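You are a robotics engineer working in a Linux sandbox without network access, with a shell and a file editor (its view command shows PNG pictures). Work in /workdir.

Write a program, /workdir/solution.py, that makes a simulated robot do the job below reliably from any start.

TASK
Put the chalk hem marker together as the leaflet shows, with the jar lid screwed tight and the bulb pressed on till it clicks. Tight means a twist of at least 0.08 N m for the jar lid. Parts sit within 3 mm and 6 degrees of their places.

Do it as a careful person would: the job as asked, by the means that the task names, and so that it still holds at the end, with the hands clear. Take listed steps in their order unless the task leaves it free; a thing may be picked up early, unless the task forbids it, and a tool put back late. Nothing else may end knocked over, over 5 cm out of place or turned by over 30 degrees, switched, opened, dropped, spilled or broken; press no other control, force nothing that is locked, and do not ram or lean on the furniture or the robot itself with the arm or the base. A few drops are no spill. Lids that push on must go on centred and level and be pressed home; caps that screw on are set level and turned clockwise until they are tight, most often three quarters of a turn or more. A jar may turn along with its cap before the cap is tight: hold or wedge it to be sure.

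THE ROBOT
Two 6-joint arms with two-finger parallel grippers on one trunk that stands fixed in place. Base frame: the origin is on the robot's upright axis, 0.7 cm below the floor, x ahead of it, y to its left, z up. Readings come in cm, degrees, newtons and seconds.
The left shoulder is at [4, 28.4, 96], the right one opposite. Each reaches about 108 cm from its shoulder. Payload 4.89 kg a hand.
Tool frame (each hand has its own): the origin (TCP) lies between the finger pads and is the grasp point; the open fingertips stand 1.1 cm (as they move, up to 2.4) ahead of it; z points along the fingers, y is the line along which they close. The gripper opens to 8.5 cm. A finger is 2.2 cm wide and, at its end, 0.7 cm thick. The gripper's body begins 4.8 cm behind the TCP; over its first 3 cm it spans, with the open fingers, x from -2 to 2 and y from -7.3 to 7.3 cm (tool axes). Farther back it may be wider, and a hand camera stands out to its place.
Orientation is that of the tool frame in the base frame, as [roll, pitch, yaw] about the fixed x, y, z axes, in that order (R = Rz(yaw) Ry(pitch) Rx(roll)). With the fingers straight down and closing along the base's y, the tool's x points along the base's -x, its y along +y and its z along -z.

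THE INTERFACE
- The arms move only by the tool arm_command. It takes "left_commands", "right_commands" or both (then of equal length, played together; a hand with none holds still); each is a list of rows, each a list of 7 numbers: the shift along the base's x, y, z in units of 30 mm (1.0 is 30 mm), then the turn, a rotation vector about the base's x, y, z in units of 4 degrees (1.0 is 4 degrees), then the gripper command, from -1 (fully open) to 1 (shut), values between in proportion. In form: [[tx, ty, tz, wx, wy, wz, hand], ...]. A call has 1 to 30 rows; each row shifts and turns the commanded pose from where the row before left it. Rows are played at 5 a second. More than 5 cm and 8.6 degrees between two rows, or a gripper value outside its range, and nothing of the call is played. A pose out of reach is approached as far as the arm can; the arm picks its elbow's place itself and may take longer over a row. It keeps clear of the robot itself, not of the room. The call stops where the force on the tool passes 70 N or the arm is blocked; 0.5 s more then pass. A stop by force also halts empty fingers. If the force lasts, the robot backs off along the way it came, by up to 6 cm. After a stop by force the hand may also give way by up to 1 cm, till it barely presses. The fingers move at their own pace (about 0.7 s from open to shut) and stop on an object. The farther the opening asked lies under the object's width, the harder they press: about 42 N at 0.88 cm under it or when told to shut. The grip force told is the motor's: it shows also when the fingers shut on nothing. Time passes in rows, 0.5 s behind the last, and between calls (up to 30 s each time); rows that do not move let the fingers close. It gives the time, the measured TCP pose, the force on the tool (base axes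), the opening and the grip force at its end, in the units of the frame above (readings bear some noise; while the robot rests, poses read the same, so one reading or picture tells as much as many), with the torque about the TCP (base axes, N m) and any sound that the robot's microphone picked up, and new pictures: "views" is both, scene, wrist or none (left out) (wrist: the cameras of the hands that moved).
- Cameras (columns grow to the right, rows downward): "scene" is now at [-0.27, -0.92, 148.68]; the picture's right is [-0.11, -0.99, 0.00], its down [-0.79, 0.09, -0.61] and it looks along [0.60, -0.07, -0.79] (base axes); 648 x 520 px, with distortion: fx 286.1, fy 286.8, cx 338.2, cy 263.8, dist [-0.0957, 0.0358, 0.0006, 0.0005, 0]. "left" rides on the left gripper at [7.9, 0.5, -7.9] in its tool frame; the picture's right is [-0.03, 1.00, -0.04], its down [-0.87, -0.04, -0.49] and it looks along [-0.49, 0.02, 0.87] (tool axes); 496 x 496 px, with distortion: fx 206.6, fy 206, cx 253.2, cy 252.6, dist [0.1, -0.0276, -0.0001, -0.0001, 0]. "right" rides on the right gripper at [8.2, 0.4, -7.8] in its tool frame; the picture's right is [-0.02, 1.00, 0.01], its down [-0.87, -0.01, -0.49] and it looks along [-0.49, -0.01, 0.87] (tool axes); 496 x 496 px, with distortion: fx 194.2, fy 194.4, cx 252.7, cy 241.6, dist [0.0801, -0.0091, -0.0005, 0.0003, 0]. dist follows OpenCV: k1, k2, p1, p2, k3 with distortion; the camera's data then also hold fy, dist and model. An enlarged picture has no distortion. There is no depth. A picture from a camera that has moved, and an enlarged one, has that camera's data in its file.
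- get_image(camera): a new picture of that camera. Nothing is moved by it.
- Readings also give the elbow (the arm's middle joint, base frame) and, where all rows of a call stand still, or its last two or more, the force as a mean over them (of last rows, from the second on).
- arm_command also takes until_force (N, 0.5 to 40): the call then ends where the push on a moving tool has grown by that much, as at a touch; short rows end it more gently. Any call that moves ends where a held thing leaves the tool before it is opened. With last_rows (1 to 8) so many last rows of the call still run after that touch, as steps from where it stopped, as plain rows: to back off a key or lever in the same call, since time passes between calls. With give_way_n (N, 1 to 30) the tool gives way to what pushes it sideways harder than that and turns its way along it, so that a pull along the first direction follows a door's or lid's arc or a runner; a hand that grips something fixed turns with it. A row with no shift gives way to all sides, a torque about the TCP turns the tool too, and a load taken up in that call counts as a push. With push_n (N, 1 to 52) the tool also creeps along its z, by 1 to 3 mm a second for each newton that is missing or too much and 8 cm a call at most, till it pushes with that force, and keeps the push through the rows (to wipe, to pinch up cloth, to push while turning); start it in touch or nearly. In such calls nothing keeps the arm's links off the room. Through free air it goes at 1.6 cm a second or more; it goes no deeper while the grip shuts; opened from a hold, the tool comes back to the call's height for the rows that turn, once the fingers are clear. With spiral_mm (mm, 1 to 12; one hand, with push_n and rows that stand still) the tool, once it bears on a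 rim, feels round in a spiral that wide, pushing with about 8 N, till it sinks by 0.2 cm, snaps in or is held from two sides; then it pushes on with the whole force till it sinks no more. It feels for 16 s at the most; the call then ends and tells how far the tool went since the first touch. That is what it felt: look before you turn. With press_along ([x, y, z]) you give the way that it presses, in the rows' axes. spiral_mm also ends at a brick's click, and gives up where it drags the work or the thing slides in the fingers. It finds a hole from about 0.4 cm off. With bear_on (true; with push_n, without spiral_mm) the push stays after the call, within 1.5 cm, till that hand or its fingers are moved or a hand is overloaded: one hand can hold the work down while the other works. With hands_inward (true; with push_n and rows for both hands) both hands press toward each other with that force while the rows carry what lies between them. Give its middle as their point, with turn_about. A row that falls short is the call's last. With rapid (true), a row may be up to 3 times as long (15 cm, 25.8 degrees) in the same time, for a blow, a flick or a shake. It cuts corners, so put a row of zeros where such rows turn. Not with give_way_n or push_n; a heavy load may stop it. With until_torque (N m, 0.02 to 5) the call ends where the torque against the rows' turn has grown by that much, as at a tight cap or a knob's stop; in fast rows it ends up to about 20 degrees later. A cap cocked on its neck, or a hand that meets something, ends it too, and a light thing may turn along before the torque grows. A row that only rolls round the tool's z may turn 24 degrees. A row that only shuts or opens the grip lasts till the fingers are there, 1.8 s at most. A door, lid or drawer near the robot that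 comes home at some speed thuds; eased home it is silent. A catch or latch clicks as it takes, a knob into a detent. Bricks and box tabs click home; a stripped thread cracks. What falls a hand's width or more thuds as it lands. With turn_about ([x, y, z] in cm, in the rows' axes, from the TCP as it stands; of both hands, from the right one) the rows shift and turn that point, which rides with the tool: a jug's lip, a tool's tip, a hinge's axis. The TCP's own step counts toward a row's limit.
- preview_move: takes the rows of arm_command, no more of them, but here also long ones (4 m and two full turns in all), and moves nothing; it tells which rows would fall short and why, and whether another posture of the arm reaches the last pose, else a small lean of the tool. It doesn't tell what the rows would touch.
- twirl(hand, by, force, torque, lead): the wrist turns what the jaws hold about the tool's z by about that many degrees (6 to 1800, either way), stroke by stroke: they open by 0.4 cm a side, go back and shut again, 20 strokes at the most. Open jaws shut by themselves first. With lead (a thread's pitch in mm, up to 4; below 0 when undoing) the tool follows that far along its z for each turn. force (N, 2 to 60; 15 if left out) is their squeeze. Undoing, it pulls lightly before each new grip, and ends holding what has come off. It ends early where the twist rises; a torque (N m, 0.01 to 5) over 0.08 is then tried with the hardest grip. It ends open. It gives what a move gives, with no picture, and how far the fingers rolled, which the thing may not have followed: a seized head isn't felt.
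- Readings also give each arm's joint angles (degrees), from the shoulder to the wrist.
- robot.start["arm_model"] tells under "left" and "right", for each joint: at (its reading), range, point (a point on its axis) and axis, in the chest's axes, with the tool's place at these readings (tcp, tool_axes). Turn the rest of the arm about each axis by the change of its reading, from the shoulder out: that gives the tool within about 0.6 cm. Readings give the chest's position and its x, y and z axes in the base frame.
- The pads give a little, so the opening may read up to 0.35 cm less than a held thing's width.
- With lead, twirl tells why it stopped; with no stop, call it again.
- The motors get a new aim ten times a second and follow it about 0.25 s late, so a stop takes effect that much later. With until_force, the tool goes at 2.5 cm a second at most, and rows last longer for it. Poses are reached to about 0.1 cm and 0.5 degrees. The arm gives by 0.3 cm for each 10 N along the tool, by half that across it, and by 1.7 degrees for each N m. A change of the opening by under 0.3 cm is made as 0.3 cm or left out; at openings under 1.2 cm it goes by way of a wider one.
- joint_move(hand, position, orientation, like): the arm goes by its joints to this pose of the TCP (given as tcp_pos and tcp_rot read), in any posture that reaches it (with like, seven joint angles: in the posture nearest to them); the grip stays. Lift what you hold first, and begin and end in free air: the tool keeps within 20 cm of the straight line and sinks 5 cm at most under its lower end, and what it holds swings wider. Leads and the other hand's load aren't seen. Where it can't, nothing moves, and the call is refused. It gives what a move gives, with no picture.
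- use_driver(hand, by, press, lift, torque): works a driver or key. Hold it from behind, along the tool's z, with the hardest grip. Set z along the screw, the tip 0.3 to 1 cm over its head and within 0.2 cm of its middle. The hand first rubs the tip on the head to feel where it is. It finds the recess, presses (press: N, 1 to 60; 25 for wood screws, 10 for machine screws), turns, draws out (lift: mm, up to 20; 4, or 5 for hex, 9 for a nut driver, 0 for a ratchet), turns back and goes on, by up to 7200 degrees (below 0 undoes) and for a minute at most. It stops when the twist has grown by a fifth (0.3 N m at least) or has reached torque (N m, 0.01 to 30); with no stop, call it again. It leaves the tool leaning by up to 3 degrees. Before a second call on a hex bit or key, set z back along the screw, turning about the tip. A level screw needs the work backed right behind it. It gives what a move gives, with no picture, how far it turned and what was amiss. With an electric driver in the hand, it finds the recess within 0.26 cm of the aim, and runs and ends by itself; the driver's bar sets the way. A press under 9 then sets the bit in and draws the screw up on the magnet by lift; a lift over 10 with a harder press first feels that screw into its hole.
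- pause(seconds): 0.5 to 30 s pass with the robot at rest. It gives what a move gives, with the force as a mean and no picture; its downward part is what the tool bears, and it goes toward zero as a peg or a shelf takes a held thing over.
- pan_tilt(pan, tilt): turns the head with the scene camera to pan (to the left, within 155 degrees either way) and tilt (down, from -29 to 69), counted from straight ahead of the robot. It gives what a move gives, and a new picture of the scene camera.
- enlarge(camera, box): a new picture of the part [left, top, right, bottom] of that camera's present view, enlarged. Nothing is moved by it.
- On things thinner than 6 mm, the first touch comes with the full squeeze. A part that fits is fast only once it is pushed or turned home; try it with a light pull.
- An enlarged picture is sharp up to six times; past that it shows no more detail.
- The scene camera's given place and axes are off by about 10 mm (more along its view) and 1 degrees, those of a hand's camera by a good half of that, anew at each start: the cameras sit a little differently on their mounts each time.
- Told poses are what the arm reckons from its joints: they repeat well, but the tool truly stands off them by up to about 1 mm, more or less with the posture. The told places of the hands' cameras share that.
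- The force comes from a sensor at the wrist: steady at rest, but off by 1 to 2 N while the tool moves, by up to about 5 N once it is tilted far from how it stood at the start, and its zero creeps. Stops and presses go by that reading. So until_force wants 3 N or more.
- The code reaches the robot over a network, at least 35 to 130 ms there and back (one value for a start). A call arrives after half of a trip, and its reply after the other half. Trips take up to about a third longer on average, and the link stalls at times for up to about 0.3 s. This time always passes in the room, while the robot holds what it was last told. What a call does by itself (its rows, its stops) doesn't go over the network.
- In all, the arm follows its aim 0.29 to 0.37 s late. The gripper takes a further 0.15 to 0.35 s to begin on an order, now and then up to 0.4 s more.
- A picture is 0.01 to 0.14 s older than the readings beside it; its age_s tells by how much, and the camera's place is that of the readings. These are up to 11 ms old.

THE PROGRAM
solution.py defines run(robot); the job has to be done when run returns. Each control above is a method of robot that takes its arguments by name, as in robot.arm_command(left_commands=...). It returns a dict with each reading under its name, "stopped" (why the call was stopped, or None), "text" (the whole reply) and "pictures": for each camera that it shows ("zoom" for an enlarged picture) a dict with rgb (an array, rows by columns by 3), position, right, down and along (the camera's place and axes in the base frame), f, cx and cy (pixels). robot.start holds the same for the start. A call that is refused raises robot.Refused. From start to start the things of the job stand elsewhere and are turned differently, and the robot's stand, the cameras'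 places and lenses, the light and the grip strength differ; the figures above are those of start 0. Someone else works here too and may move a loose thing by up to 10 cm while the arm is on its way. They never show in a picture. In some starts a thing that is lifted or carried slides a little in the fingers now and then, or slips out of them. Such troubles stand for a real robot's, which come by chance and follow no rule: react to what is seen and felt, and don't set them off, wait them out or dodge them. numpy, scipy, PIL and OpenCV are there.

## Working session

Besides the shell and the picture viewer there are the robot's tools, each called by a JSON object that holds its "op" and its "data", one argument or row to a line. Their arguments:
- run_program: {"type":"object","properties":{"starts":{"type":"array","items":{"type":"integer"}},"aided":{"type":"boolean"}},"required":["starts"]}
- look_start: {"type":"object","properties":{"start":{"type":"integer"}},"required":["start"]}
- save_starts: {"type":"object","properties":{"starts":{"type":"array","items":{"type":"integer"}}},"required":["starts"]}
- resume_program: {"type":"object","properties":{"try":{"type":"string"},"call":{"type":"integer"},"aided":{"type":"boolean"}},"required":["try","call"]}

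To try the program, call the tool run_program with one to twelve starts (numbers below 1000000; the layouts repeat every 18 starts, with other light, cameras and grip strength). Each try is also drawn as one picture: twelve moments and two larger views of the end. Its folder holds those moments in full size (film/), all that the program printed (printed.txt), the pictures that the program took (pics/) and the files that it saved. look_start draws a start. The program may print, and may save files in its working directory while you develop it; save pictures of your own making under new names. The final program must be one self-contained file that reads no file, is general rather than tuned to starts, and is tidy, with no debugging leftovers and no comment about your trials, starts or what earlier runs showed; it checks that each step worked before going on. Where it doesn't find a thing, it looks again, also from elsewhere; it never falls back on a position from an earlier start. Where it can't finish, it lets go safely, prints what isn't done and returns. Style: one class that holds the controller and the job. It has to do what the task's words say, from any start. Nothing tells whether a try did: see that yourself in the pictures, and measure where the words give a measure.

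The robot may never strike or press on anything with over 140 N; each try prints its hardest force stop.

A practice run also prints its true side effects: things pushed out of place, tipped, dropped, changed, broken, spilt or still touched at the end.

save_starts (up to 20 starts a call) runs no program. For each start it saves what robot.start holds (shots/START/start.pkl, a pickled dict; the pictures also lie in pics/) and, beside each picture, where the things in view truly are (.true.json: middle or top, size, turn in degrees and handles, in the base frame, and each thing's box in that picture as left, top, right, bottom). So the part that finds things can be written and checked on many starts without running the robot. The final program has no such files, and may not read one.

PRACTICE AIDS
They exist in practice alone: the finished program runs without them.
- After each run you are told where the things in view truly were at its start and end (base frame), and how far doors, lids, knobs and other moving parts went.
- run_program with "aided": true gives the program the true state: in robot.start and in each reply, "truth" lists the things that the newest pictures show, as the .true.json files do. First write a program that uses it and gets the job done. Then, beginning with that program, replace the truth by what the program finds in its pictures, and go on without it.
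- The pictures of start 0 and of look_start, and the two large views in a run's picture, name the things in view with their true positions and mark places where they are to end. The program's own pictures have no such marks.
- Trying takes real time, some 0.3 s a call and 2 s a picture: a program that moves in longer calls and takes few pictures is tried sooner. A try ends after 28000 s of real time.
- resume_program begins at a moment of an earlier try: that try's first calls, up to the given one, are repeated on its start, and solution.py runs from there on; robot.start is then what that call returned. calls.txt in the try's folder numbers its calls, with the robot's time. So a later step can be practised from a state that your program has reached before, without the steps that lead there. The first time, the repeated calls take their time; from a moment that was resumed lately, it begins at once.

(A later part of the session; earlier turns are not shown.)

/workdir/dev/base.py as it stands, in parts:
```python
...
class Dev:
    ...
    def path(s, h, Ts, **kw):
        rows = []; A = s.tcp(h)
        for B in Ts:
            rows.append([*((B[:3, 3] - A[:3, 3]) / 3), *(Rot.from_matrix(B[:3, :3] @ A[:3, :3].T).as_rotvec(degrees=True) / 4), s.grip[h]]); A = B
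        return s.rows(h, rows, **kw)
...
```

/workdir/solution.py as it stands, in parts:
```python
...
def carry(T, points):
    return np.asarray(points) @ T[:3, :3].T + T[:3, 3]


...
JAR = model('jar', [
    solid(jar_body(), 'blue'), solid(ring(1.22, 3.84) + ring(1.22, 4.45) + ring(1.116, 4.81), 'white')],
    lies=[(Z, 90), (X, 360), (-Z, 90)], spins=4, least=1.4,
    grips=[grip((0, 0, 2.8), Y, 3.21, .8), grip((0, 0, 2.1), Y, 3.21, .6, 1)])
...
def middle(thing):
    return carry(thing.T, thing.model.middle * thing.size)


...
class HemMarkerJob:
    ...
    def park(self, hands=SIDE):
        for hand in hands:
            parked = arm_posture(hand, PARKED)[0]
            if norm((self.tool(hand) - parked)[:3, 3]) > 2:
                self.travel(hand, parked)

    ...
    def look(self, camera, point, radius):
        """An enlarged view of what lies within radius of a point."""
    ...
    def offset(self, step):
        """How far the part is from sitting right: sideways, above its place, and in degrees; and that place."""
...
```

```bash
cd /workdir && sed -n 830,935p solution.py; sed -n 1092,1148p solution.py; sed -n 1556,1660p solution.py; sed -n 1,12p runs/027_start18917/calls.txt; tail -3 runs/027_start18917/calls.txt
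```

```text
SEATED = [.15, .15, .4, .3, .3, .4, 0]


class HemMarkerJob:
    """The controller and the job. A step that goes wrong raises RuntimeError and is tried again."""

    def __init__(self, robot):
        self.robot = robot
        self.readings = dict(robot.start)
        self.pictures = dict(robot.start['pictures'])
        self.mounts = {hand: inv(self.tool(hand)) @ camera_pose(self.pictures[hand]) for hand in SIDE}
        self.lenses = {camera: Record(error=np.zeros(6), sureness=np.diag([1, 1, .3, 4, 4, 4]), checks=0)
                       for camera in self.pictures}
        self.opening = dict.fromkeys(SIDE, WIDEST)
        self.things = {}     # what has been found, by name
        self.decoys = []     # where a part was expected and a hand did not find it
        self.shifted = []    # the parts that were to be set aside before their turn
        self.source = None   # where the carried part was taken
        self.size = 1.       # of the parts, against their models
        self.table = USUAL_TABLE
        self.bench = None    # the outline of the job's part of the table
        self.room = None     # a plan of the free room on the table
        self.done = 0        # how many steps are finished
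        self.clicked = False

    # ------------------------------------------------------------ readings

    def call(self, control, **arguments):
        try:
            reply = getattr(self.robot, control)(**arguments)
        except self.robot.Refused as refusal:
            raise RuntimeError(f'{control} was refused: {refusal}') from refusal
        self.readings.update(reply)
        sounds = ' '.join(line for line in reply['text'].splitlines() if line.startswith('heard'))
        self.clicked |= 'snap' in sounds or 'click' in sounds
        return reply

    def tool(self, hand):
        turned = Rotation.from_euler('xyz', self.readings[f'{hand}_tcp_rot'], degrees=True)
        return pose(self.readings[f'{hand}_tcp_pos'], turned.as_matrix())

    def width(self, hand):
        return self.readings[f'{hand}_width']

    def load(self, hand):
        return next((thing for thing in self.things.values() if thing.hand == hand), None)

    def obstacles(self, but=None):
        return [thing for thing in self.things.values()
                if not thing.hand and thing.model is not but and thing.model is not REST]

    def screens(self):
        """The things that may hide others from a camera."""
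        return [thing for thing in self.things.values() if thing.model is not LEAFLET and thing.model is not REST]

    def marker(self):
        """The foot and the parts that are on it by now."""
        return [self.things[shape.name] for shape in [FOOT] + [step.part for step in STEPS[:self.done]]]

    def note(self, thing):
        self.things[thing.model.name] = thing
        return thing

    # ------------------------------------------------------------ moving

    def play(self, hand, path, **options):
        """Leads the tool through the poses. Returns whether it was stopped on the way."""
        poses = [self.tool(hand), *path]
        squeeze = 1 - 2 * self.opening[hand] / WIDEST
        rows = [np.r_[(B - A)[:3, 3] / 3, turn_vector(B[:3, :3] @ A[:3, :3].T) / 4, squeeze].tolist()
                for A, B in zip(poses, poses[1:])]
        for first in range(0, len(rows), 30):
            reply = self.call('arm_command', **{f'{hand}_commands': rows[first:first + 30]}, **options)
            load = self.load(hand)
            if load and ('left the tool' in (reply['stopped'] or '') or self.width(hand) < .5):
                lost = self.note(altered(load, T=self.tool(hand) @ load.T, hand=None))
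                if not self.engaged(STEPS[self.done]):
                    lost.T = pose((self.table - bottom(lost)) * Z) @ lost.T
                raise RuntimeError(f'the {load.model.name} slipped out of the fingers')
            if reply['stopped']:
                return True
        return False

    def wait(self, hand, rows, **options):
        return self.play(hand, [self.tool(hand)] * rows, **options)

    def jaws(self, hand, opening):
        self.opening[hand] = min(opening, WIDEST)
        self.wait(hand, 3)

    def follow(self, hand, path):
        stopped = self.play(hand, path + path[-1:])
        if not stopped and norm((self.tool(hand) - path[-1])[:3, 3]) > .4:
            stopped = self.play(hand, straight(self.tool(hand), path[-1], .5))
        if stopped or norm((self.tool(hand) - path[-1])[:3, 3]) > 1:
            raise RuntimeError(f'the {hand} arm did not get where it was sent')

    def glide(self, hand, goal, step=1.):
        self.follow(hand, straight(self.tool(hand), goal, step))

    def feel(self, hand, goal, step, force=6):
        """Goes toward the goal till something is touched. Returns whether something was."""
        return self.play(hand, straight(self.tool(hand), goal, step), until_force=force)

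    def clearance(self, hand, T, opening, things):
        """The balls of the arm and its load at this pose, and how far they stay from the things and the robot."""
        raise RuntimeError(f'no hand can take the {step.part.name} where it lies')

    def lookouts(self, point, distance, count, hands=SIDE):
        """A hand, and poses from which its camera sees the point from different sides."""
        options = []
        for hand, lean, yaw in product(hands, (0, 20, 40), range(0, 360, 45)):
            R = turn(np.cross(point - shoulder(hand), Z), lean) @ turn(Z, yaw) @ DOWN
            T = pose(point - R @ (2, 0, distance), R)
            cost = self.strain(hand, T, WIDEST, self.obstacles())
            if cost < np.inf:
                cost += np.abs(arm_joints(hand, T) - self.joints(hand)).max() / 150
                options.append(Record(cost=cost, hand=hand, T=T, eye=(T @ self.mounts[hand])[:3, 3]))
        chosen = []
        for option in sorted(options, key=lambda option: option.cost):
            if all(option.hand == other.hand and norm(option.eye - other.eye) > 8 for other in chosen):
                chosen.append(option)
        return chosen[:count]

    def viewpoint(self, hand, T, thing, point, other):
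        """A pose beside T from which the camera sees the thing round a point, and not as from the other pose."""
        ahead, across, opening = np.cross(T[:3, 1], -Z), T[:3, 1], round(self.width(hand), 1)
        carried = [body(make(opening), np.eye(4)) for make in (finger_pads, finger_links)]
        carried += [thing for thing in self.things.values() if thing.hand == hand]
        options = [(100, within_reach(hand, T))]
        for forth, side in ((0, 0), (-6, 0), (4, 0), (0, 5), (0, -5), (-4, 4), (-4, -4), (-2, 8), (-2, -8)):
            near = pose(forth * ahead + side * across) @ T
            camera = near @ self.mounts[hand]
            sight = point - camera[:3, 3]
            screens = [altered(screen, T=near @ screen.T) for screen in carried]
            cost = self.strain(hand, near, opening, self.obstacles()) + max(0, angle(sight, camera[:3, 2]) - 28) / 3
            cost -= min(angle(sight, point - (other @ self.mounts[hand])[:3, 3]), 30) / 8
            options.append((cost - 5 * in_sight(thing, point, camera[:3, 3], screens), near))
        return min(options, key=lambda option: option[0])[1]

    # ------------------------------------------------------------ looking

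    def look(self, camera, point, radius):
        """An enlarged view of what lies within radius of a point."""
        picture = self.pictures[camera]
        sight = point - picture['position']
        if camera == 'scene' and angle(sight, picture['along']) > 20:
            pan, tilt = np.degrees(np.arctan2(sight[1], sight[0])), min(angle(sight, Z) - 90, 68)
            picture = self.call('pan_tilt', pan=float(pan), tilt=float(tilt))['pictures'][camera]
            self.pictures[camera] = picture
        told = self.tool(camera) @ self.mounts[camera] if camera in SIDE else camera_pose(picture)
        local = carry(inv(told), point) - self.lenses[camera].error[:3]
        optics = np.array([[picture['f'], 0, picture['cx']], [0, picture['f'], picture['cy']], [0, 0, 1]])
        spot = cv2.projectPoints(local[None], np.zeros(3), np.zeros(3), optics, np.array(picture['dist'], float))[0]
        extent = np.array(picture['rgb'].shape[1::-1])
        half = extent * np.clip(picture['f'] * radius / local[2] / extent[1], 1 / 12, 1 / 2)
        spot = spot.ravel().clip(half, extent - half)
        reply = self.call('enlarge', camera=camera, box=[int(round(v)) for v in (*(spot - half), *(spot + half))])
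        return make_view(reply['pictures']['zoom'], self.lenses[camera], {hand: self.tool(hand) for hand in SIDE},
                         {hand: self.width(hand) for hand in SIDE})

    def calibrate(self, hand):
        """Learns how a hand's camera really sits, from pictures of its own finger pads."""
    def put_in(self, step):
        """Takes the part from wherever it is and puts it in its seat; one that is in it already is pressed home."""
        for _ in range(4):
            plan = self.take(step)
            if plan.direct:
                break
            self.set_aside(plan)
        else:
            raise RuntimeError(f'the {step.part.name} cannot be carried to its place')
        hand, again = plan.hand, self.engaged(step)
        if again:
            self.press_home(step, plan)
        else:
            self.lift(hand, 4)
            self.insert(step, plan)
        self.let_go(hand, plan.place.opening)
        off = self.inspect(step, hand)
        if off.aside > .45 or off.above > step.stop + (.5 if again else .3) or off.degrees > (9 if again else 6):
            raise RuntimeError(f'the {step.part.name} does not sit right')
        if step.part is BULB and not self.clicked and not again:
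            raise RuntimeError('the bulb has not clicked')

    def twist(self, hand):
        return -self.tool(hand)[:3, 2] @ self.readings[f'{hand}_torque']

    def screw_tight(self, step):
        """Runs the lid down its thread, then tightens it by feel while pressing the marker to the table."""
        plan = self.take(altered(step, lean=8))
        hand, lid = plan.hand, self.things[LID.name]
        self.note(altered(lid, T=self.tool(hand) @ lid.T, hand=None))
        home = self.offset(step).home
        for by in (300, 900):
            self.call('twirl', hand=hand, by=by, force=20, torque=.06, lead=3)
            self.jaws(hand, plan.pick.opening)
            height = (self.tool(hand) - home @ plan.grasp.T)[:3, 3] @ home[:3, 2]
            self.feel(hand, self.tool(hand) @ pose((height - .05) * Z), .15)
        self.note(altered(lid, T=home, hand=None))
        self.jaws(hand, 0)
        self.wait(hand, 3)
        zero = self.twist(hand)
        for _ in range(20):
            ahead = self.tool(hand) @ pose(R=turn(Z, 2))
            self.play(hand, [ahead] * 3, push_n=6)
            if self.twist(hand) - zero > TIGHT:
                break
        twist = self.twist(hand) - zero
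        self.let_go(hand, plan.pick.opening)
        off = self.inspect(step, hand)
        if twist < TIGHT or off.above > .3 or off.degrees > 6:
            raise RuntimeError('the lid is not screwed down')
        print(f'The lid is tight at {twist:.2f} N m.')

    # ------------------------------------------------------------ the whole job

    def stand_back(self):
        """Sets down what is carried, and frees and parks both hands."""
        for hand in SIDE:
            if self.load(hand) and not self.engaged(STEPS[self.done]):
                self.lift(hand, 2)
                self.put_down(hand, self.source)
            elif self.tool(hand)[2, 3] < self.table + 35:
                self.let_go(hand, max(self.width(hand) + 1.2 * (self.opening[hand] == 0), 3))
        self.park()

    def advance(self):
        """Does the next step."""
        self.park()
        if self.bench is None:
            self.survey()
        else:
            self.review()
        self.make_room()
        step = STEPS[self.done]
        if step.part is not LID or not self.engaged(step):
            self.put_in(step)
        if step.part is LID:
            self.screw_tight(step)
        print(f'The {step.part.name} is on the {step.seat.name}.')
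        self.done += 1

    def succeeds(self, action):
        try:
            action()
        except Exception as trouble:
            print(f'Trouble: {trouble}.')
            return False
        return True

    def run(self):
        troubles = 0
        while self.done < len(STEPS) and troubles < MOST_TROUBLES:
            if not self.succeeds(self.advance):
                troubles += 1
                if not any(self.succeeds(self.stand_back) for _ in range(3)):
                    break
                if self.bench is not None:
                    self.succeeds(self.take_stock)
        self.succeeds(self.park)
        if self.done < len(STEPS):
            print('Not done:', ', '.join(step.part.name for step in STEPS[self.done:]))


def run(robot):
    HemMarkerJob(robot).run()
1 4.1 s arm_command
2 7.7 s arm_command
3 7.8 s enlarge
4 9.7 s enlarge
5 10.3 s enlarge
6 10.4 s enlarge
7 17.5 s arm_command
8 19.6 s arm_command
9 19.6 s enlarge
10 22.5 s arm_command
11 22.5 s enlarge
12 24.7 s arm_command
232 535.7 s arm_command
233 535.7 s enlarge
234 543.3 s arm_command
```

```bash
cd /workdir && cp solution.py dev/final_kept.py && cat dev/final_kept.py - > solution.py <<'E'


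class Probe(HemMarkerJob):
    truth = {}

    def call(self, control, **arguments):
        reply = super().call(control, **arguments)
        t = reply.get('truth') or []
        t = t.get('things', []) if isinstance(t, dict) else t
        self.truth.update({thing['name']: thing for thing in t})
        return reply

    def press_home(self, step, plan):
        if step.part is JAR:
            print('jar let go at', round(self.offset(step).above, 2), 'above the modelled floor; force',
                  self.readings[f'{plan.hand}_wrist_force'])
            return True
        return super().press_home(step, plan)

    def advance(self):
        super().advance()
        if self.done >= 2:
            for name in ('nozzle slider', 'chalk jar'):
                print('   ', {k: v for k, v in self.truth[name].items() if k != 'box'})
        if self.done == 5:
            self.park()
            leaflet = self.things['leaflet']
            for x, y in ((14, 21), (-16, 7), (-5, 7), (5, 7), (15, 7)):
                self.look('scene', carry(leaflet.T, (x, y, 0)), 7)
            self.look('scene', middle(self.things['jar']), 7)


def run(robot):
    Probe(robot).run()
E
```

```text
(no output)
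```

{"op": "run_program", "data": {
  "starts": [18917,18016,17115],
  "aided": true
}}

```text
start 18917: the program ran to its end; ended at 619 s after 280 calls; force stops 0; side effects: none; picture: runs/028_start18917/film.png
truly, at the start (base frame, cm): hem marker foot middle [69.0, 10.3, 76.9], turned -71.0 degrees; ruled post middle [57.4, 31.5, 76.7], turned -46.0 degrees; nozzle slider middle [55.4, 7.7, 75.8], turned 135.0 degrees; chalk jar middle [79.2, 15.9, 76.8], turned -159.0 degrees; jar lid middle [75.3, -2.2, 75.6], turned 0.0 degrees; puffer bulb middle [76.8, -15.2, 76.3], turned 44.0 degrees; post rest middle [54.5, 30.8, 75.3], turned -39.0 degrees; leaflet middle [89.7, 31.5, 86.8], turned -58.0 degrees; black crepe swatch middle [83.9, -26.5, 76.2], turned -29.0 degrees
truly, at the end (base frame, cm): hem marker foot middle [69.0, 10.3, 76.9], turned -71.0 degrees; ruled post middle [68.0, 13.1, 85.0], turned -71.0 degrees; nozzle slider middle [69.4, 9.0, 89.5], turned -71.0 degrees; chalk jar middle [70.0, 7.5, 90.8], turned -70.0 degrees; jar lid middle [70.0, 7.4, 93.4], turned -115.0 degrees; puffer bulb middle [70.0, 7.3, 96.4], turned 147.0 degrees
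The post is on the foot.
Trouble: the slider slipped out of the fingers.
Trouble: the slider slipped out of the fingers.
The slider is on the post.
    {'name': 'nozzle slider', 'centre': [69.5, 9.1, 89.5], 'size': [11.2, 3.9, 2.6], 'yaw': -71.0, 'tilt': 2, 'foot_top_z': [88.0, 91.0]}
    {'name': 'chalk jar', 'centre': [79.2, 15.9, 76.8], 'size': [3.2, 3.2, 4.7], 'yaw': -159.0, 'tilt': 0, 'foot_top_z': [74.5, 79.2]}
Trouble: the jar slipped out of the fingers.
jar let go at 0.82 above the modelled floor; force [0.4, 0.4, -0.3]
The jar is on the slider.
    {'name': 'nozzle slider', 'centre': [69.4, 9.0, 89.5], 'size': [11.2, 3.9, 2.6], 'yaw': -71.0, 'tilt': 2, 'foot_top_z': [88.0, 91.0]}
    {'name': 'chalk jar', 'centre': [70.0, 7.5, 90.8], 'size': [3.2, 3.2, 4.7], 'yaw': -71.0, 'tilt': 2, 'foot_top_z': [88.4, 93.2]}
The lid is tight at 0.15 N m.
The lid is on the jar.
    {'name': 'nozzle slider', 'centre': [69.5, 9.1, 89.5], 'size': [11.2, 3.9, 2.6], 'yaw': -71.0, 'tilt': 2, 'foot_top_z': [88.0, 91.0]}
    {'name': 'chalk jar', 'centre': [70.1, 7.5, 90.8], 'size': [3.2, 3.2, 4.7], 'yaw': -72.0, 'tilt': 2, 'foot_top_z': [88.4, 93.3]}
The bulb is on the lid.
    {'name': 'nozzle slider', 'centre': [69.4, 9.0, 89.5], 'size': [11.2, 3.9, 2.6], 'yaw': -71.0, 'tilt': 2, 'foot_top_z': [88.0, 91.0]}
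    {'name': 'chalk jar', 'centre': [70.0, 7.5, 90.8], 'size': [3.2, 3.2, 4.7], 'yaw': -70.0, 'tilt': 2, 'foot_top_z': [88.4, 93.2]}

start 18016: the program ran to its end; ended at 507 s after 216 calls; force stops 0; side effects: none; picture: runs/028_start18016/film.png
truly, at the start (base frame, cm): hem marker foot middle [58.6, 19.9, 76.2], turned -47.0 degrees; ruled post middle [40.0, 26.2, 75.8], turned -43.0 degrees; nozzle slider middle [49.0, 9.4, 75.0], turned -59.0 degrees; chalk jar middle [70.3, 7.5, 76.1], turned 135.0 degrees; jar lid middle [70.6, 1.4, 74.8], turned 122.0 degrees; puffer bulb middle [82.2, 4.0, 75.5], turned -11.0 degrees; leaflet middle [80.6, 36.4, 86.2], turned -33.0 degrees; black crepe swatch middle [79.9, -21.0, 75.3], turned -32.0 degrees; green satin swatch middle [87.6, -8.7, 75.3], turned -32.0 degrees; card rest middle [88.6, -15.1, 74.4], turned -32.0 degrees; grey wool swatch middle [88.2, -23.9, 75.3], turned -32.0 degrees; red satin swatch middle [95.9, -11.7, 75.3], turned -32.0 degrees; post rest middle [36.7, 25.1, 74.4], turned -36.0 degrees
truly, at the end (base frame, cm): hem marker foot middle [58.6, 19.9, 76.2], turned -47.0 degrees; ruled post middle [56.4, 22.1, 84.8], turned -47.0 degrees; nozzle slider middle [59.5, 18.7, 89.5], turned -47.0 degrees; chalk jar middle [60.7, 17.5, 91.0], turned -136.0 degrees; jar lid middle [60.7, 17.4, 93.8], turned -115.0 degrees; puffer bulb middle [60.8, 17.3, 96.9], turned -44.0 degrees
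The post is on the foot.
The slider is on the post.
    {'name': 'nozzle slider', 'centre': [59.6, 18.9, 89.6], 'size': [11.9, 4.1, 2.8], 'yaw': -47.0, 'tilt': 1, 'foot_top_z': [88.1, 91.1]}
    {'name': 'chalk jar', 'centre': [70.3, 7.5, 76.1], 'size': [3.4, 3.4, 5.0], 'yaw': 135.0, 'tilt': 0, 'foot_top_z': [73.6, 78.6]}
jar let go at 0.89 above the modelled floor; force [-0.2, 0.3, -0.2]
The jar is on the slider.
    {'name': 'nozzle slider', 'centre': [59.6, 18.8, 89.6], 'size': [11.9, 4.1, 2.8], 'yaw': -47.0, 'tilt': 2, 'foot_top_z': [88.0, 91.2]}
    {'name': 'chalk jar', 'centre': [60.8, 17.6, 91.0], 'size': [3.4, 3.4, 5.0], 'yaw': -137.0, 'tilt': 2, 'foot_top_z': [88.4, 93.5]}
The lid is tight at 0.14 N m.
The lid is on the jar.
    {'name': 'nozzle slider', 'centre': [59.6, 18.8, 89.6], 'size': [11.9, 4.1, 2.8], 'yaw': -47.0, 'tilt': 2, 'foot_top_z': [88.0, 91.2]}
    {'name': 'chalk jar', 'centre': [60.8, 17.6, 91.0], 'size': [3.4, 3.4, 5.0], 'yaw': -138.0, 'tilt': 2, 'foot_top_z': [88.4, 93.6]}
The bulb is on the lid.
    {'name': 'nozzle slider', 'centre': [59.5, 18.7, 89.5], 'size': [11.9, 4.1, 2.8], 'yaw': -47.0, 'tilt': 2, 'foot_top_z': [87.9, 91.2]}
    {'name': 'chalk jar', 'centre': [60.7, 17.5, 91.0], 'size': [3.4, 3.4, 5.0], 'yaw': -136.0, 'tilt': 2, 'foot_top_z': [88.4, 93.6]}

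start 17115: the program ran to its end; ended at 515 s after 243 calls; force stops 0; side effects: none; picture: runs/028_start17115/film.png
truly, at the start (base frame, cm): hem marker foot middle [57.1, 4.8, 76.0], turned -125.0 degrees; ruled post middle [48.7, 17.9, 75.2], turned -46.0 degrees; nozzle slider middle [73.6, -14.6, 74.8], turned -64.0 degrees; chalk jar middle [79.2, -9.3, 75.9], turned -42.0 degrees; jar lid middle [86.9, -4.5, 74.7], turned -52.0 degrees; puffer bulb middle [72.8, 18.6, 75.3], turned 57.0 degrees; leaflet middle [82.8, 31.1, 86.2], turned -49.0 degrees; post rest middle [49.4, 20.0, 74.3], turned -20.0 degrees; black crepe swatch middle [84.9, -20.9, 75.1], turned -51.0 degrees
truly, at the end (base frame, cm): hem marker foot middle [57.1, 4.8, 76.0], turned -125.0 degrees; ruled post middle [58.8, 7.2, 84.2], turned -125.0 degrees; nozzle slider middle [56.3, 3.7, 88.7], turned -125.0 degrees; chalk jar middle [55.3, 2.3, 90.1], turned -35.0 degrees; jar lid middle [55.3, 2.2, 92.7], turned 108.0 degrees; puffer bulb middle [55.2, 2.1, 95.7], turned 58.0 degrees
The post is on the foot.
The slider is on the post.
    {'name': 'nozzle slider', 'centre': [56.3, 3.7, 88.7], 'size': [11.3, 3.9, 2.7], 'yaw': -125.0, 'tilt': 2, 'foot_top_z': [87.2, 90.3]}
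    {'name': 'chalk jar', 'centre': [79.2, -9.3, 75.9], 'size': [3.2, 3.2, 4.8], 'yaw': -42.0, 'tilt': 0, 'foot_top_z': [73.5, 78.3]}
jar let go at 0.88 above the modelled floor; force [0.2, 0.2, 0.1]
The jar is on the slider.
    {'name': 'nozzle slider', 'centre': [56.3, 3.6, 88.7], 'size': [11.3, 3.9, 2.7], 'yaw': -125.0, 'tilt': 2, 'foot_top_z': [87.2, 90.3]}
    {'name': 'chalk jar', 'centre': [55.4, 2.3, 90.1], 'size': [3.2, 3.2, 4.8], 'yaw': -36.0, 'tilt': 2, 'foot_top_z': [87.7, 92.5]}
The lid is tight at 0.14 N m.
The lid is on the jar.
    {'name': 'nozzle slider', 'centre': [56.3, 3.7, 88.7], 'size': [11.3, 3.9, 2.7], 'yaw': -126.0, 'tilt': 2, 'foot_top_z': [87.2, 90.3]}
    {'name': 'chalk jar', 'centre': [55.3, 2.3, 90.1], 'size': [3.2, 3.2, 4.8], 'yaw': -37.0, 'tilt': 2, 'foot_top_z': [87.7, 92.5]}
The bulb is on the lid.
    {'name': 'nozzle slider', 'centre': [56.3, 3.7, 88.7], 'size': [11.3, 3.9, 2.7], 'yaw': -125.0, 'tilt': 2, 'foot_top_z': [87.2, 90.3]}
    {'name': 'chalk jar', 'centre': [55.3, 2.3, 90.1], 'size': [3.2, 3.2, 4.8], 'yaw': -35.0, 'tilt': 2, 'foot_top_z': [87.6, 92.5]}
```

```bash
cd /workdir && cp solution.py dev/probe_jar.py && cp dev/final_kept.py solution.py && cmp solution.py /tmp/final1.py && echo restored; ls runs | tail -4
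```

```text
restored
027_start18917
028_start17115
028_start18016
028_start18917
```

```bash
cd /workdir && python - <<'E'
import glob,cv2,numpy as np
fs=sorted(glob.glob('runs/028_start18016/pics/*_zoom.png'))[-6:]
print(fs)
t=[cv2.imread(f) for f in fs]
cv2.imwrite('/tmp/leafcmp.png',cv2.resize(np.vstack([np.hstack(t[:3]),np.hstack(t[3:])]),None,fx=.85,fy=.85,interpolation=cv2.INTER_AREA))
E
```

```text
['runs/028_start18016/pics/251_zoom.png', 'runs/028_start18016/pics/252_zoom.png', 'runs/028_start18016/pics/253_zoom.png', 'runs/028_start18016/pics/254_zoom.png', 'runs/028_start18016/pics/255_zoom.png', 'runs/028_start18016/pics/256_zoom.png']
```

View /tmp/leafcmp.png

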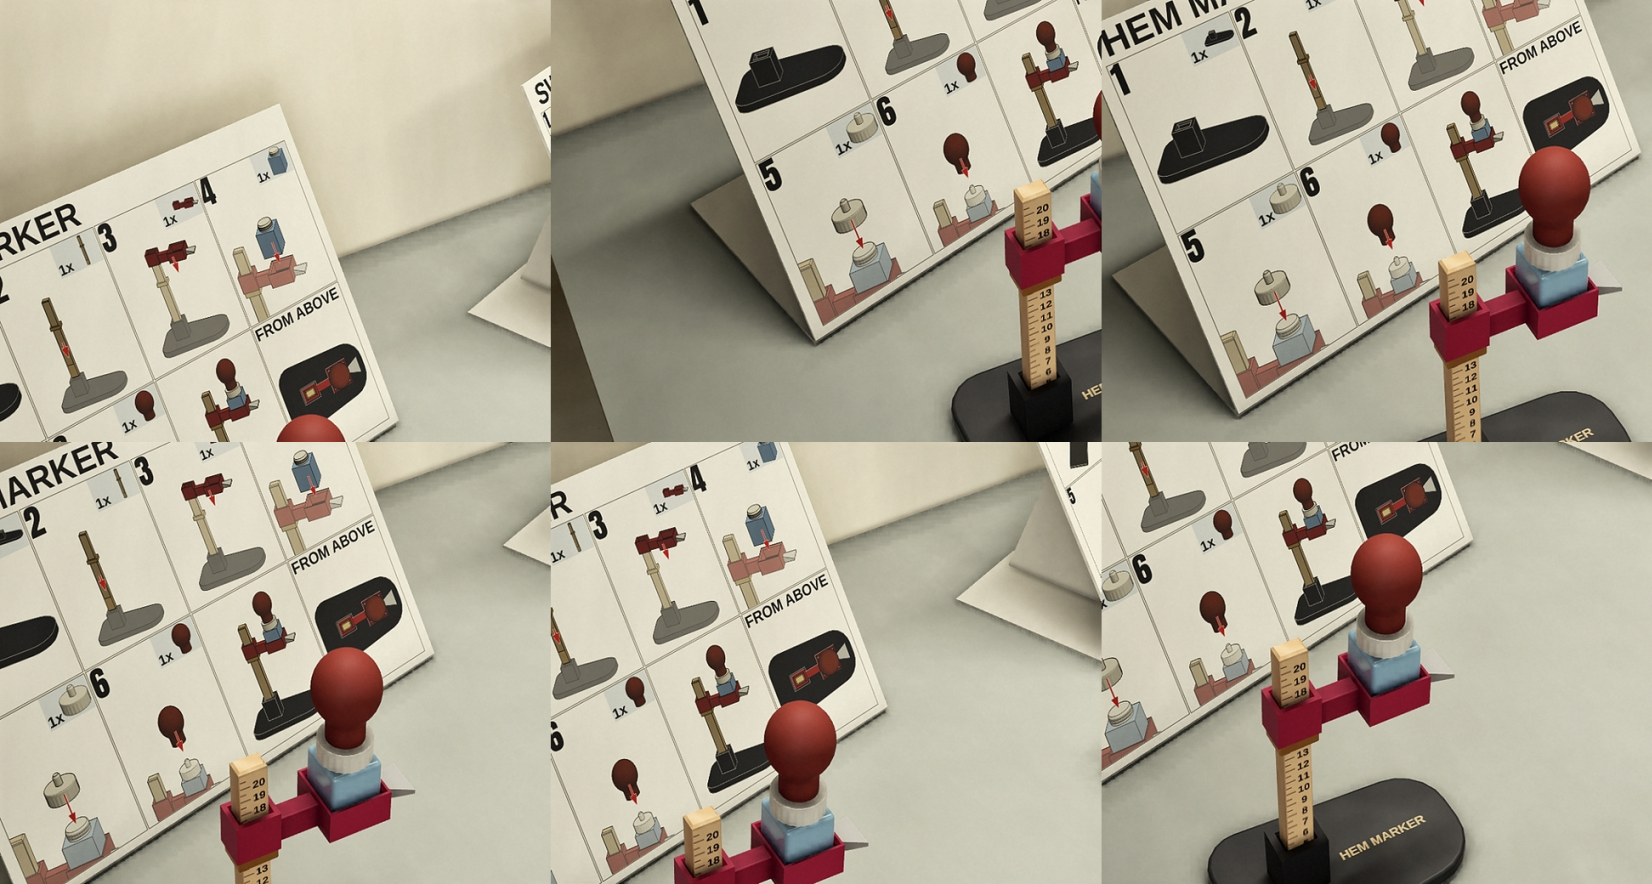

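```bash
cd /workdir && cmp solution.py /tmp/final1.py && echo final; for s in 240011 351122 462233 573344 684455 795566; do echo $s $((s%18)) $(ls -d runs/*start$s shots/$s 2>/dev/null | wc -l); done
```

```text
final
240011 17 0
351122 14 0
462233 11 0
573344 8 0
684455 5 0
795566 2 0
```

{"op": "run_program", "data": {
  "starts": [240011,351122,462233,573344,684455,795566]
}}

```text
start 240011: the program ran to its end; ended at 539 s after 235 calls; force stops 0; side effects: none; picture: runs/029_start240011/film.png
truly, at the start (base frame, cm): hem marker foot middle [69.0, 10.3, 76.9], turned -71.0 degrees; ruled post middle [57.4, 31.5, 76.7], turned -46.0 degrees; nozzle slider middle [55.4, 7.7, 75.8], turned 135.0 degrees; chalk jar middle [79.2, 15.9, 76.8], turned -159.0 degrees; jar lid middle [75.3, -2.2, 75.6], turned 0.0 degrees; puffer bulb middle [76.8, -15.2, 76.3], turned 44.0 degrees; post rest middle [54.5, 30.8, 75.3], turned -39.0 degrees; leaflet middle [89.7, 31.5, 86.8], turned -58.0 degrees; black crepe swatch middle [83.9, -26.5, 76.2], turned -29.0 degrees; green satin swatch middle [91.3, -13.5, 76.2], turned -29.0 degrees; card rest middle [92.7, -20.1, 75.3], turned -29.0 degrees; grey wool swatch middle [92.7, -29.2, 76.2], turned -29.0 degrees
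truly, at the end (base frame, cm): hem marker foot middle [69.0, 10.3, 76.9], turned -71.0 degrees; ruled post middle [68.0, 13.1, 85.0], turned -71.0 degrees; nozzle slider middle [69.5, 9.1, 89.5], turned -70.0 degrees; chalk jar middle [70.0, 7.5, 90.8], turned -160.0 degrees; jar lid middle [70.1, 7.4, 93.4], turned -134.0 degrees; puffer bulb middle [70.1, 7.3, 96.4], turned 47.0 degrees
The post is on the foot.
The slider is on the post.
The jar is on the slider.
Trouble: the lid is not where it was.
The lid is tight at 0.16 N m.
The lid is on the jar.
The bulb is on the lid.

start 351122: the program ran to its end; ended at 1052 s after 446 calls; force stops 0; side effects: none; picture: runs/029_start351122/film.png
truly, at the start (base frame, cm): hem marker foot middle [60.0, 15.4, 75.7], turned 130.0 degrees; ruled post middle [44.9, 24.2, 75.1], turned -48.0 degrees; nozzle slider middle [71.5, -15.7, 74.6], turned -131.0 degrees; chalk jar middle [75.8, 3.1, 75.6], turned 141.0 degrees; jar lid middle [56.2, 0.9, 74.4], turned -92.0 degrees; puffer bulb middle [78.9, -19.2, 75.0], turned 173.0 degrees; leaflet middle [84.2, 30.3, 86.5], turned -44.0 degrees; post rest middle [45.2, 27.3, 74.0], turned -30.0 degrees
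truly, at the end (base frame, cm): hem marker foot middle [60.0, 15.4, 75.7], turned 130.0 degrees; ruled post middle [62.0, 13.0, 84.2], turned -50.0 degrees; nozzle slider middle [59.1, 16.5, 88.8], turned 130.0 degrees; chalk jar middle [57.9, 17.7, 90.2], turned -140.0 degrees; jar lid middle [57.8, 17.8, 93.0], turned 118.0 degrees; puffer bulb middle [57.7, 17.9, 96.0], turned -92.0 degrees
The post is on the foot.
The slider is on the post.
Trouble: the jar slipped out of the fingers.
Trouble: the jar cannot be carried to its place.
Trouble: the jar cannot be carried to its place.
The jar is on the slider.
The lid is tight at 0.15 N m.
The lid is on the jar.
The bulb is on the lid.

start 462233: the program ran to its end; ended at 498 s after 203 calls; force stops 0; side effects: none; picture: runs/029_start462233/film.png
truly, at the start (base frame, cm): hem marker foot middle [68.6, 8.4, 77.3], turned 167.0 degrees; ruled post middle [44.0, 18.4, 76.4], turned -52.0 degrees; nozzle slider middle [73.8, -15.0, 76.1], turned 110.0 degrees; chalk jar middle [64.8, -2.2, 77.2], turned -55.0 degrees; jar lid middle [89.6, -8.3, 76.0], turned -107.0 degrees; puffer bulb middle [83.0, -11.9, 76.6], turned 6.0 degrees; leaflet middle [89.0, 29.6, 87.5], turned -37.0 degrees; post rest middle [48.6, 15.1, 75.6], turned -15.0 degrees; black crepe swatch middle [90.2, -30.1, 76.5], turned -18.0 degrees
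truly, at the end (base frame, cm): hem marker foot middle [68.6, 8.4, 77.3], turned 167.0 degrees; ruled post middle [71.6, 7.7, 85.8], turned -13.0 degrees; nozzle slider middle [67.2, 8.8, 90.6], turned 167.0 degrees; chalk jar middle [65.6, 9.1, 92.0], turned -103.0 degrees; jar lid middle [65.5, 9.1, 94.7], turned 68.0 degrees; puffer bulb middle [65.4, 9.2, 97.8], turned -74.0 degrees
The post is on the foot.
The slider is on the post.
The jar is on the slider.
The lid is tight at 0.14 N m.
The lid is on the jar.
The bulb is on the lid.

start 573344: the program ran to its end; ended at 578 s after 253 calls; force stops 0; side effects: none; picture: runs/029_start573344/film.png
truly, at the start (base frame, cm): hem marker foot middle [46.2, 13.7, 76.8], turned 44.0 degrees; ruled post middle [39.8, 20.6, 76.5], turned -48.0 degrees; nozzle slider middle [58.5, -0.9, 75.6], turned -78.0 degrees; chalk jar middle [67.0, 8.9, 76.7], turned 157.0 degrees; jar lid middle [88.7, -9.1, 75.5], turned -62.0 degrees; puffer bulb middle [66.6, 22.0, 76.1], turned -142.0 degrees; black crepe swatch middle [75.6, -26.0, 76.0], turned -59.0 degrees; post rest middle [39.8, 20.6, 75.1], turned -48.0 degrees; grey wool swatch middle [81.8, -32.6, 76.0], turned -59.0 degrees; green satin swatch middle [88.2, -18.5, 76.0], turned -59.0 degrees; card rest middle [86.3, -24.8, 75.0], turned -59.0 degrees; leaflet middle [88.0, 26.9, 87.8], turned -38.0 degrees; red satin swatch middle [94.5, -25.0, 76.0], turned -59.0 degrees
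truly, at the end (base frame, cm): hem marker foot middle [46.2, 13.7, 76.8], turned 44.0 degrees; ruled post middle [44.0, 11.5, 85.1], turned 44.0 degrees; nozzle slider middle [47.2, 14.6, 89.8], turned 44.0 degrees; chalk jar middle [48.4, 15.8, 91.2], turned 133.0 degrees; jar lid middle [48.5, 15.8, 93.9], turned -146.0 degrees; puffer bulb middle [48.6, 15.9, 97.0], turned -151.0 degrees
The post is on the foot.
The slider is on the post.
The jar is on the slider.
The lid is tight at 0.14 N m.
The lid is on the jar.
The bulb is on the lid.

start 684455: the program ran to its end; ended at 504 s after 217 calls; force stops 0; side effects: none; picture: runs/029_start684455/film.png
truly, at the start (base frame, cm): hem marker foot middle [64.5, -34.6, 77.1], turned -88.0 degrees; ruled post middle [53.8, -20.8, 75.9], turned -80.0 degrees; nozzle slider middle [50.6, -55.8, 75.9], turned 63.0 degrees; chalk jar middle [57.2, -68.8, 77.0], turned -95.0 degrees; jar lid middle [51.1, -40.0, 75.8], turned -54.0 degrees; puffer bulb middle [48.0, -67.7, 76.4], turned 73.0 degrees; post rest middle [56.2, -21.7, 75.3], turned -53.0 degrees
truly, at the end (base frame, cm): hem marker foot middle [64.5, -34.6, 77.1], turned -88.0 degrees; ruled post middle [64.3, -31.5, 85.6], turned -88.0 degrees; nozzle slider middle [64.5, -36.1, 90.4], turned -88.0 degrees; chalk jar middle [64.6, -37.8, 91.8], turned 2.0 degrees; jar lid middle [64.6, -37.9, 94.5], turned 40.0 degrees; puffer bulb middle [64.5, -38.0, 97.7], turned -169.0 degrees
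The post is on the foot.
The slider is on the post.
The jar is on the slider.
The lid is tight at 0.16 N m.
The lid is on the jar.
The bulb is on the lid.

start 795566: the program ran to its end; ended at 578 s after 229 calls; force stops 0; side effects: none; picture: runs/029_start795566/film.png
truly, at the start (base frame, cm): hem marker foot middle [58.4, 11.3, 75.5], turned -147.0 degrees; ruled post middle [44.8, 25.9, 75.2], turned -50.0 degrees; nozzle slider middle [71.5, -12.6, 74.4], turned 4.0 degrees; chalk jar middle [52.8, 1.6, 75.4], turned 174.0 degrees; jar lid middle [72.6, 0.9, 74.2], turned -107.0 degrees; puffer bulb middle [82.5, -2.5, 74.9], turned -170.0 degrees; black crepe swatch middle [78.5, -28.8, 74.7], turned -56.0 degrees; leaflet middle [79.3, 28.7, 85.9], turned -51.0 degrees; grey wool swatch middle [84.8, -34.7, 74.7], turned -56.0 degrees; card rest middle [88.7, -27.0, 73.8], turned -56.0 degrees; green satin swatch middle [90.2, -20.8, 74.7], turned -56.0 degrees; post rest middle [45.0, 22.9, 73.8], turned -43.0 degrees; red satin swatch middle [96.6, -26.8, 74.7], turned -56.0 degrees; swatch book back middle [96.8, -44.1, 75.0], turned -43.0 degrees
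truly, at the end (base frame, cm): hem marker foot middle [58.5, 11.3, 75.5], turned -147.0 degrees; ruled post middle [61.1, 12.9, 83.7], turned -147.0 degrees; nozzle slider middle [57.4, 10.5, 88.3], turned -147.0 degrees; chalk jar middle [56.0, 9.6, 89.7], turned 123.0 degrees; jar lid middle [55.9, 9.5, 92.3], turned 148.0 degrees; puffer bulb middle [55.8, 9.5, 95.3], turned -76.0 degrees
The post is on the foot.
The slider is on the post.
The jar is on the slider.
The lid is tight at 0.16 N m.
The lid is on the jar.
The bulb is on the lid.
```

View /workdir/runs/029_start351122/film.png

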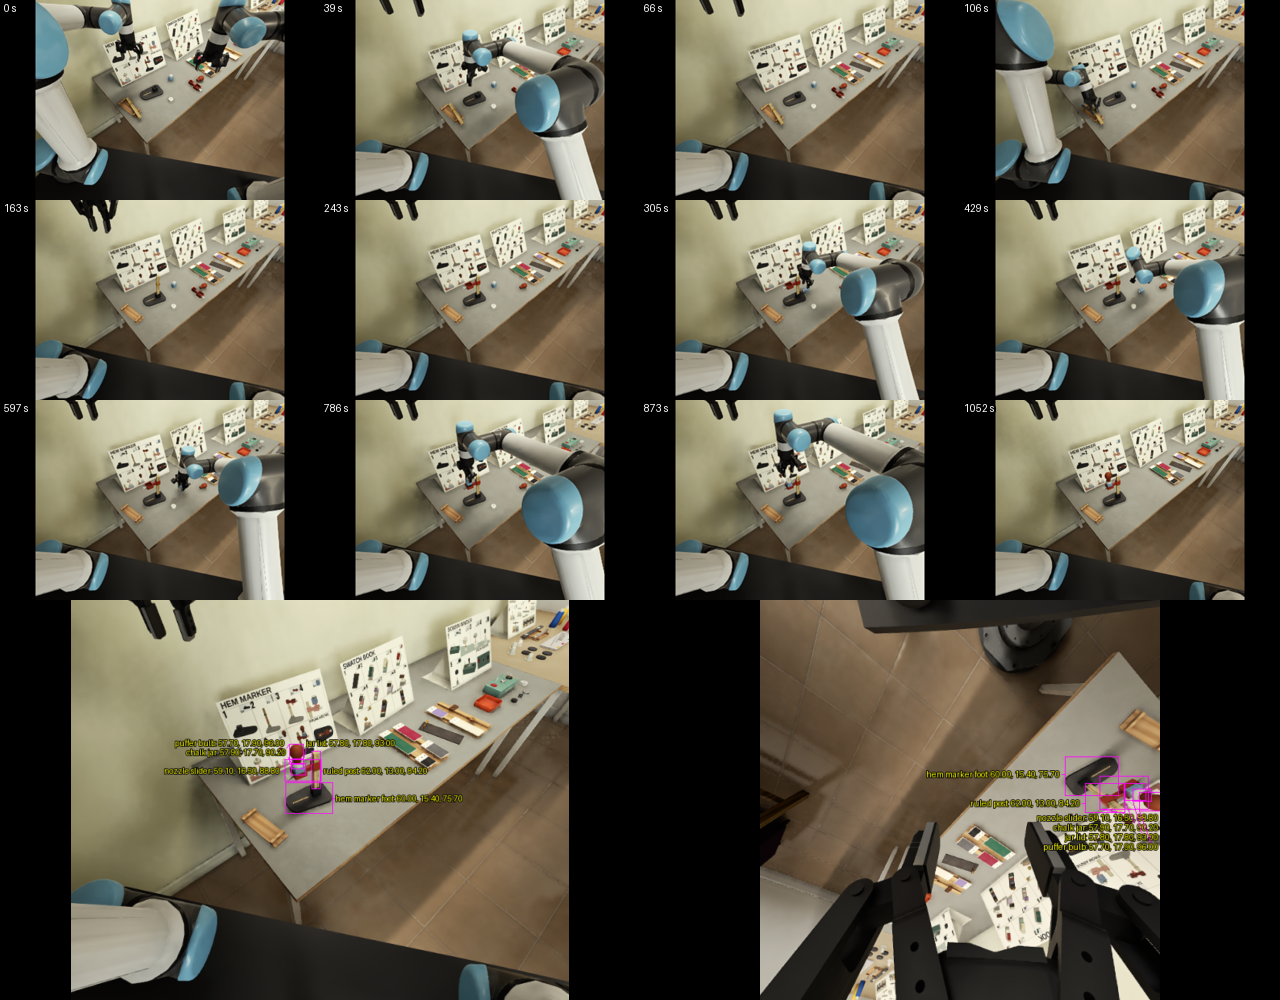

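```bash
cd /workdir && cmp solution.py /tmp/final1.py && echo final && python - <<'E'
import glob,cv2,numpy as np,os
fs=sorted(glob.glob('runs/029_start351122/pics/*.png'))[38:]
t=[]
for f in fs:
    im=cv2.resize(cv2.imread(f),(150,150),interpolation=cv2.INTER_AREA)
    cv2.putText(im,os.path.basename(f)[:3],(2,12),0,.42,(0,255,255),1)
    t.append(im)
while len(t)%10: t.append(np.zeros_like(t[0]))
cv2.imwrite('/tmp/mos_last.png',np.vstack([np.hstack(t[i:i+10]) for i in range(0,len(t),10)]))
E
```

```text
final
```

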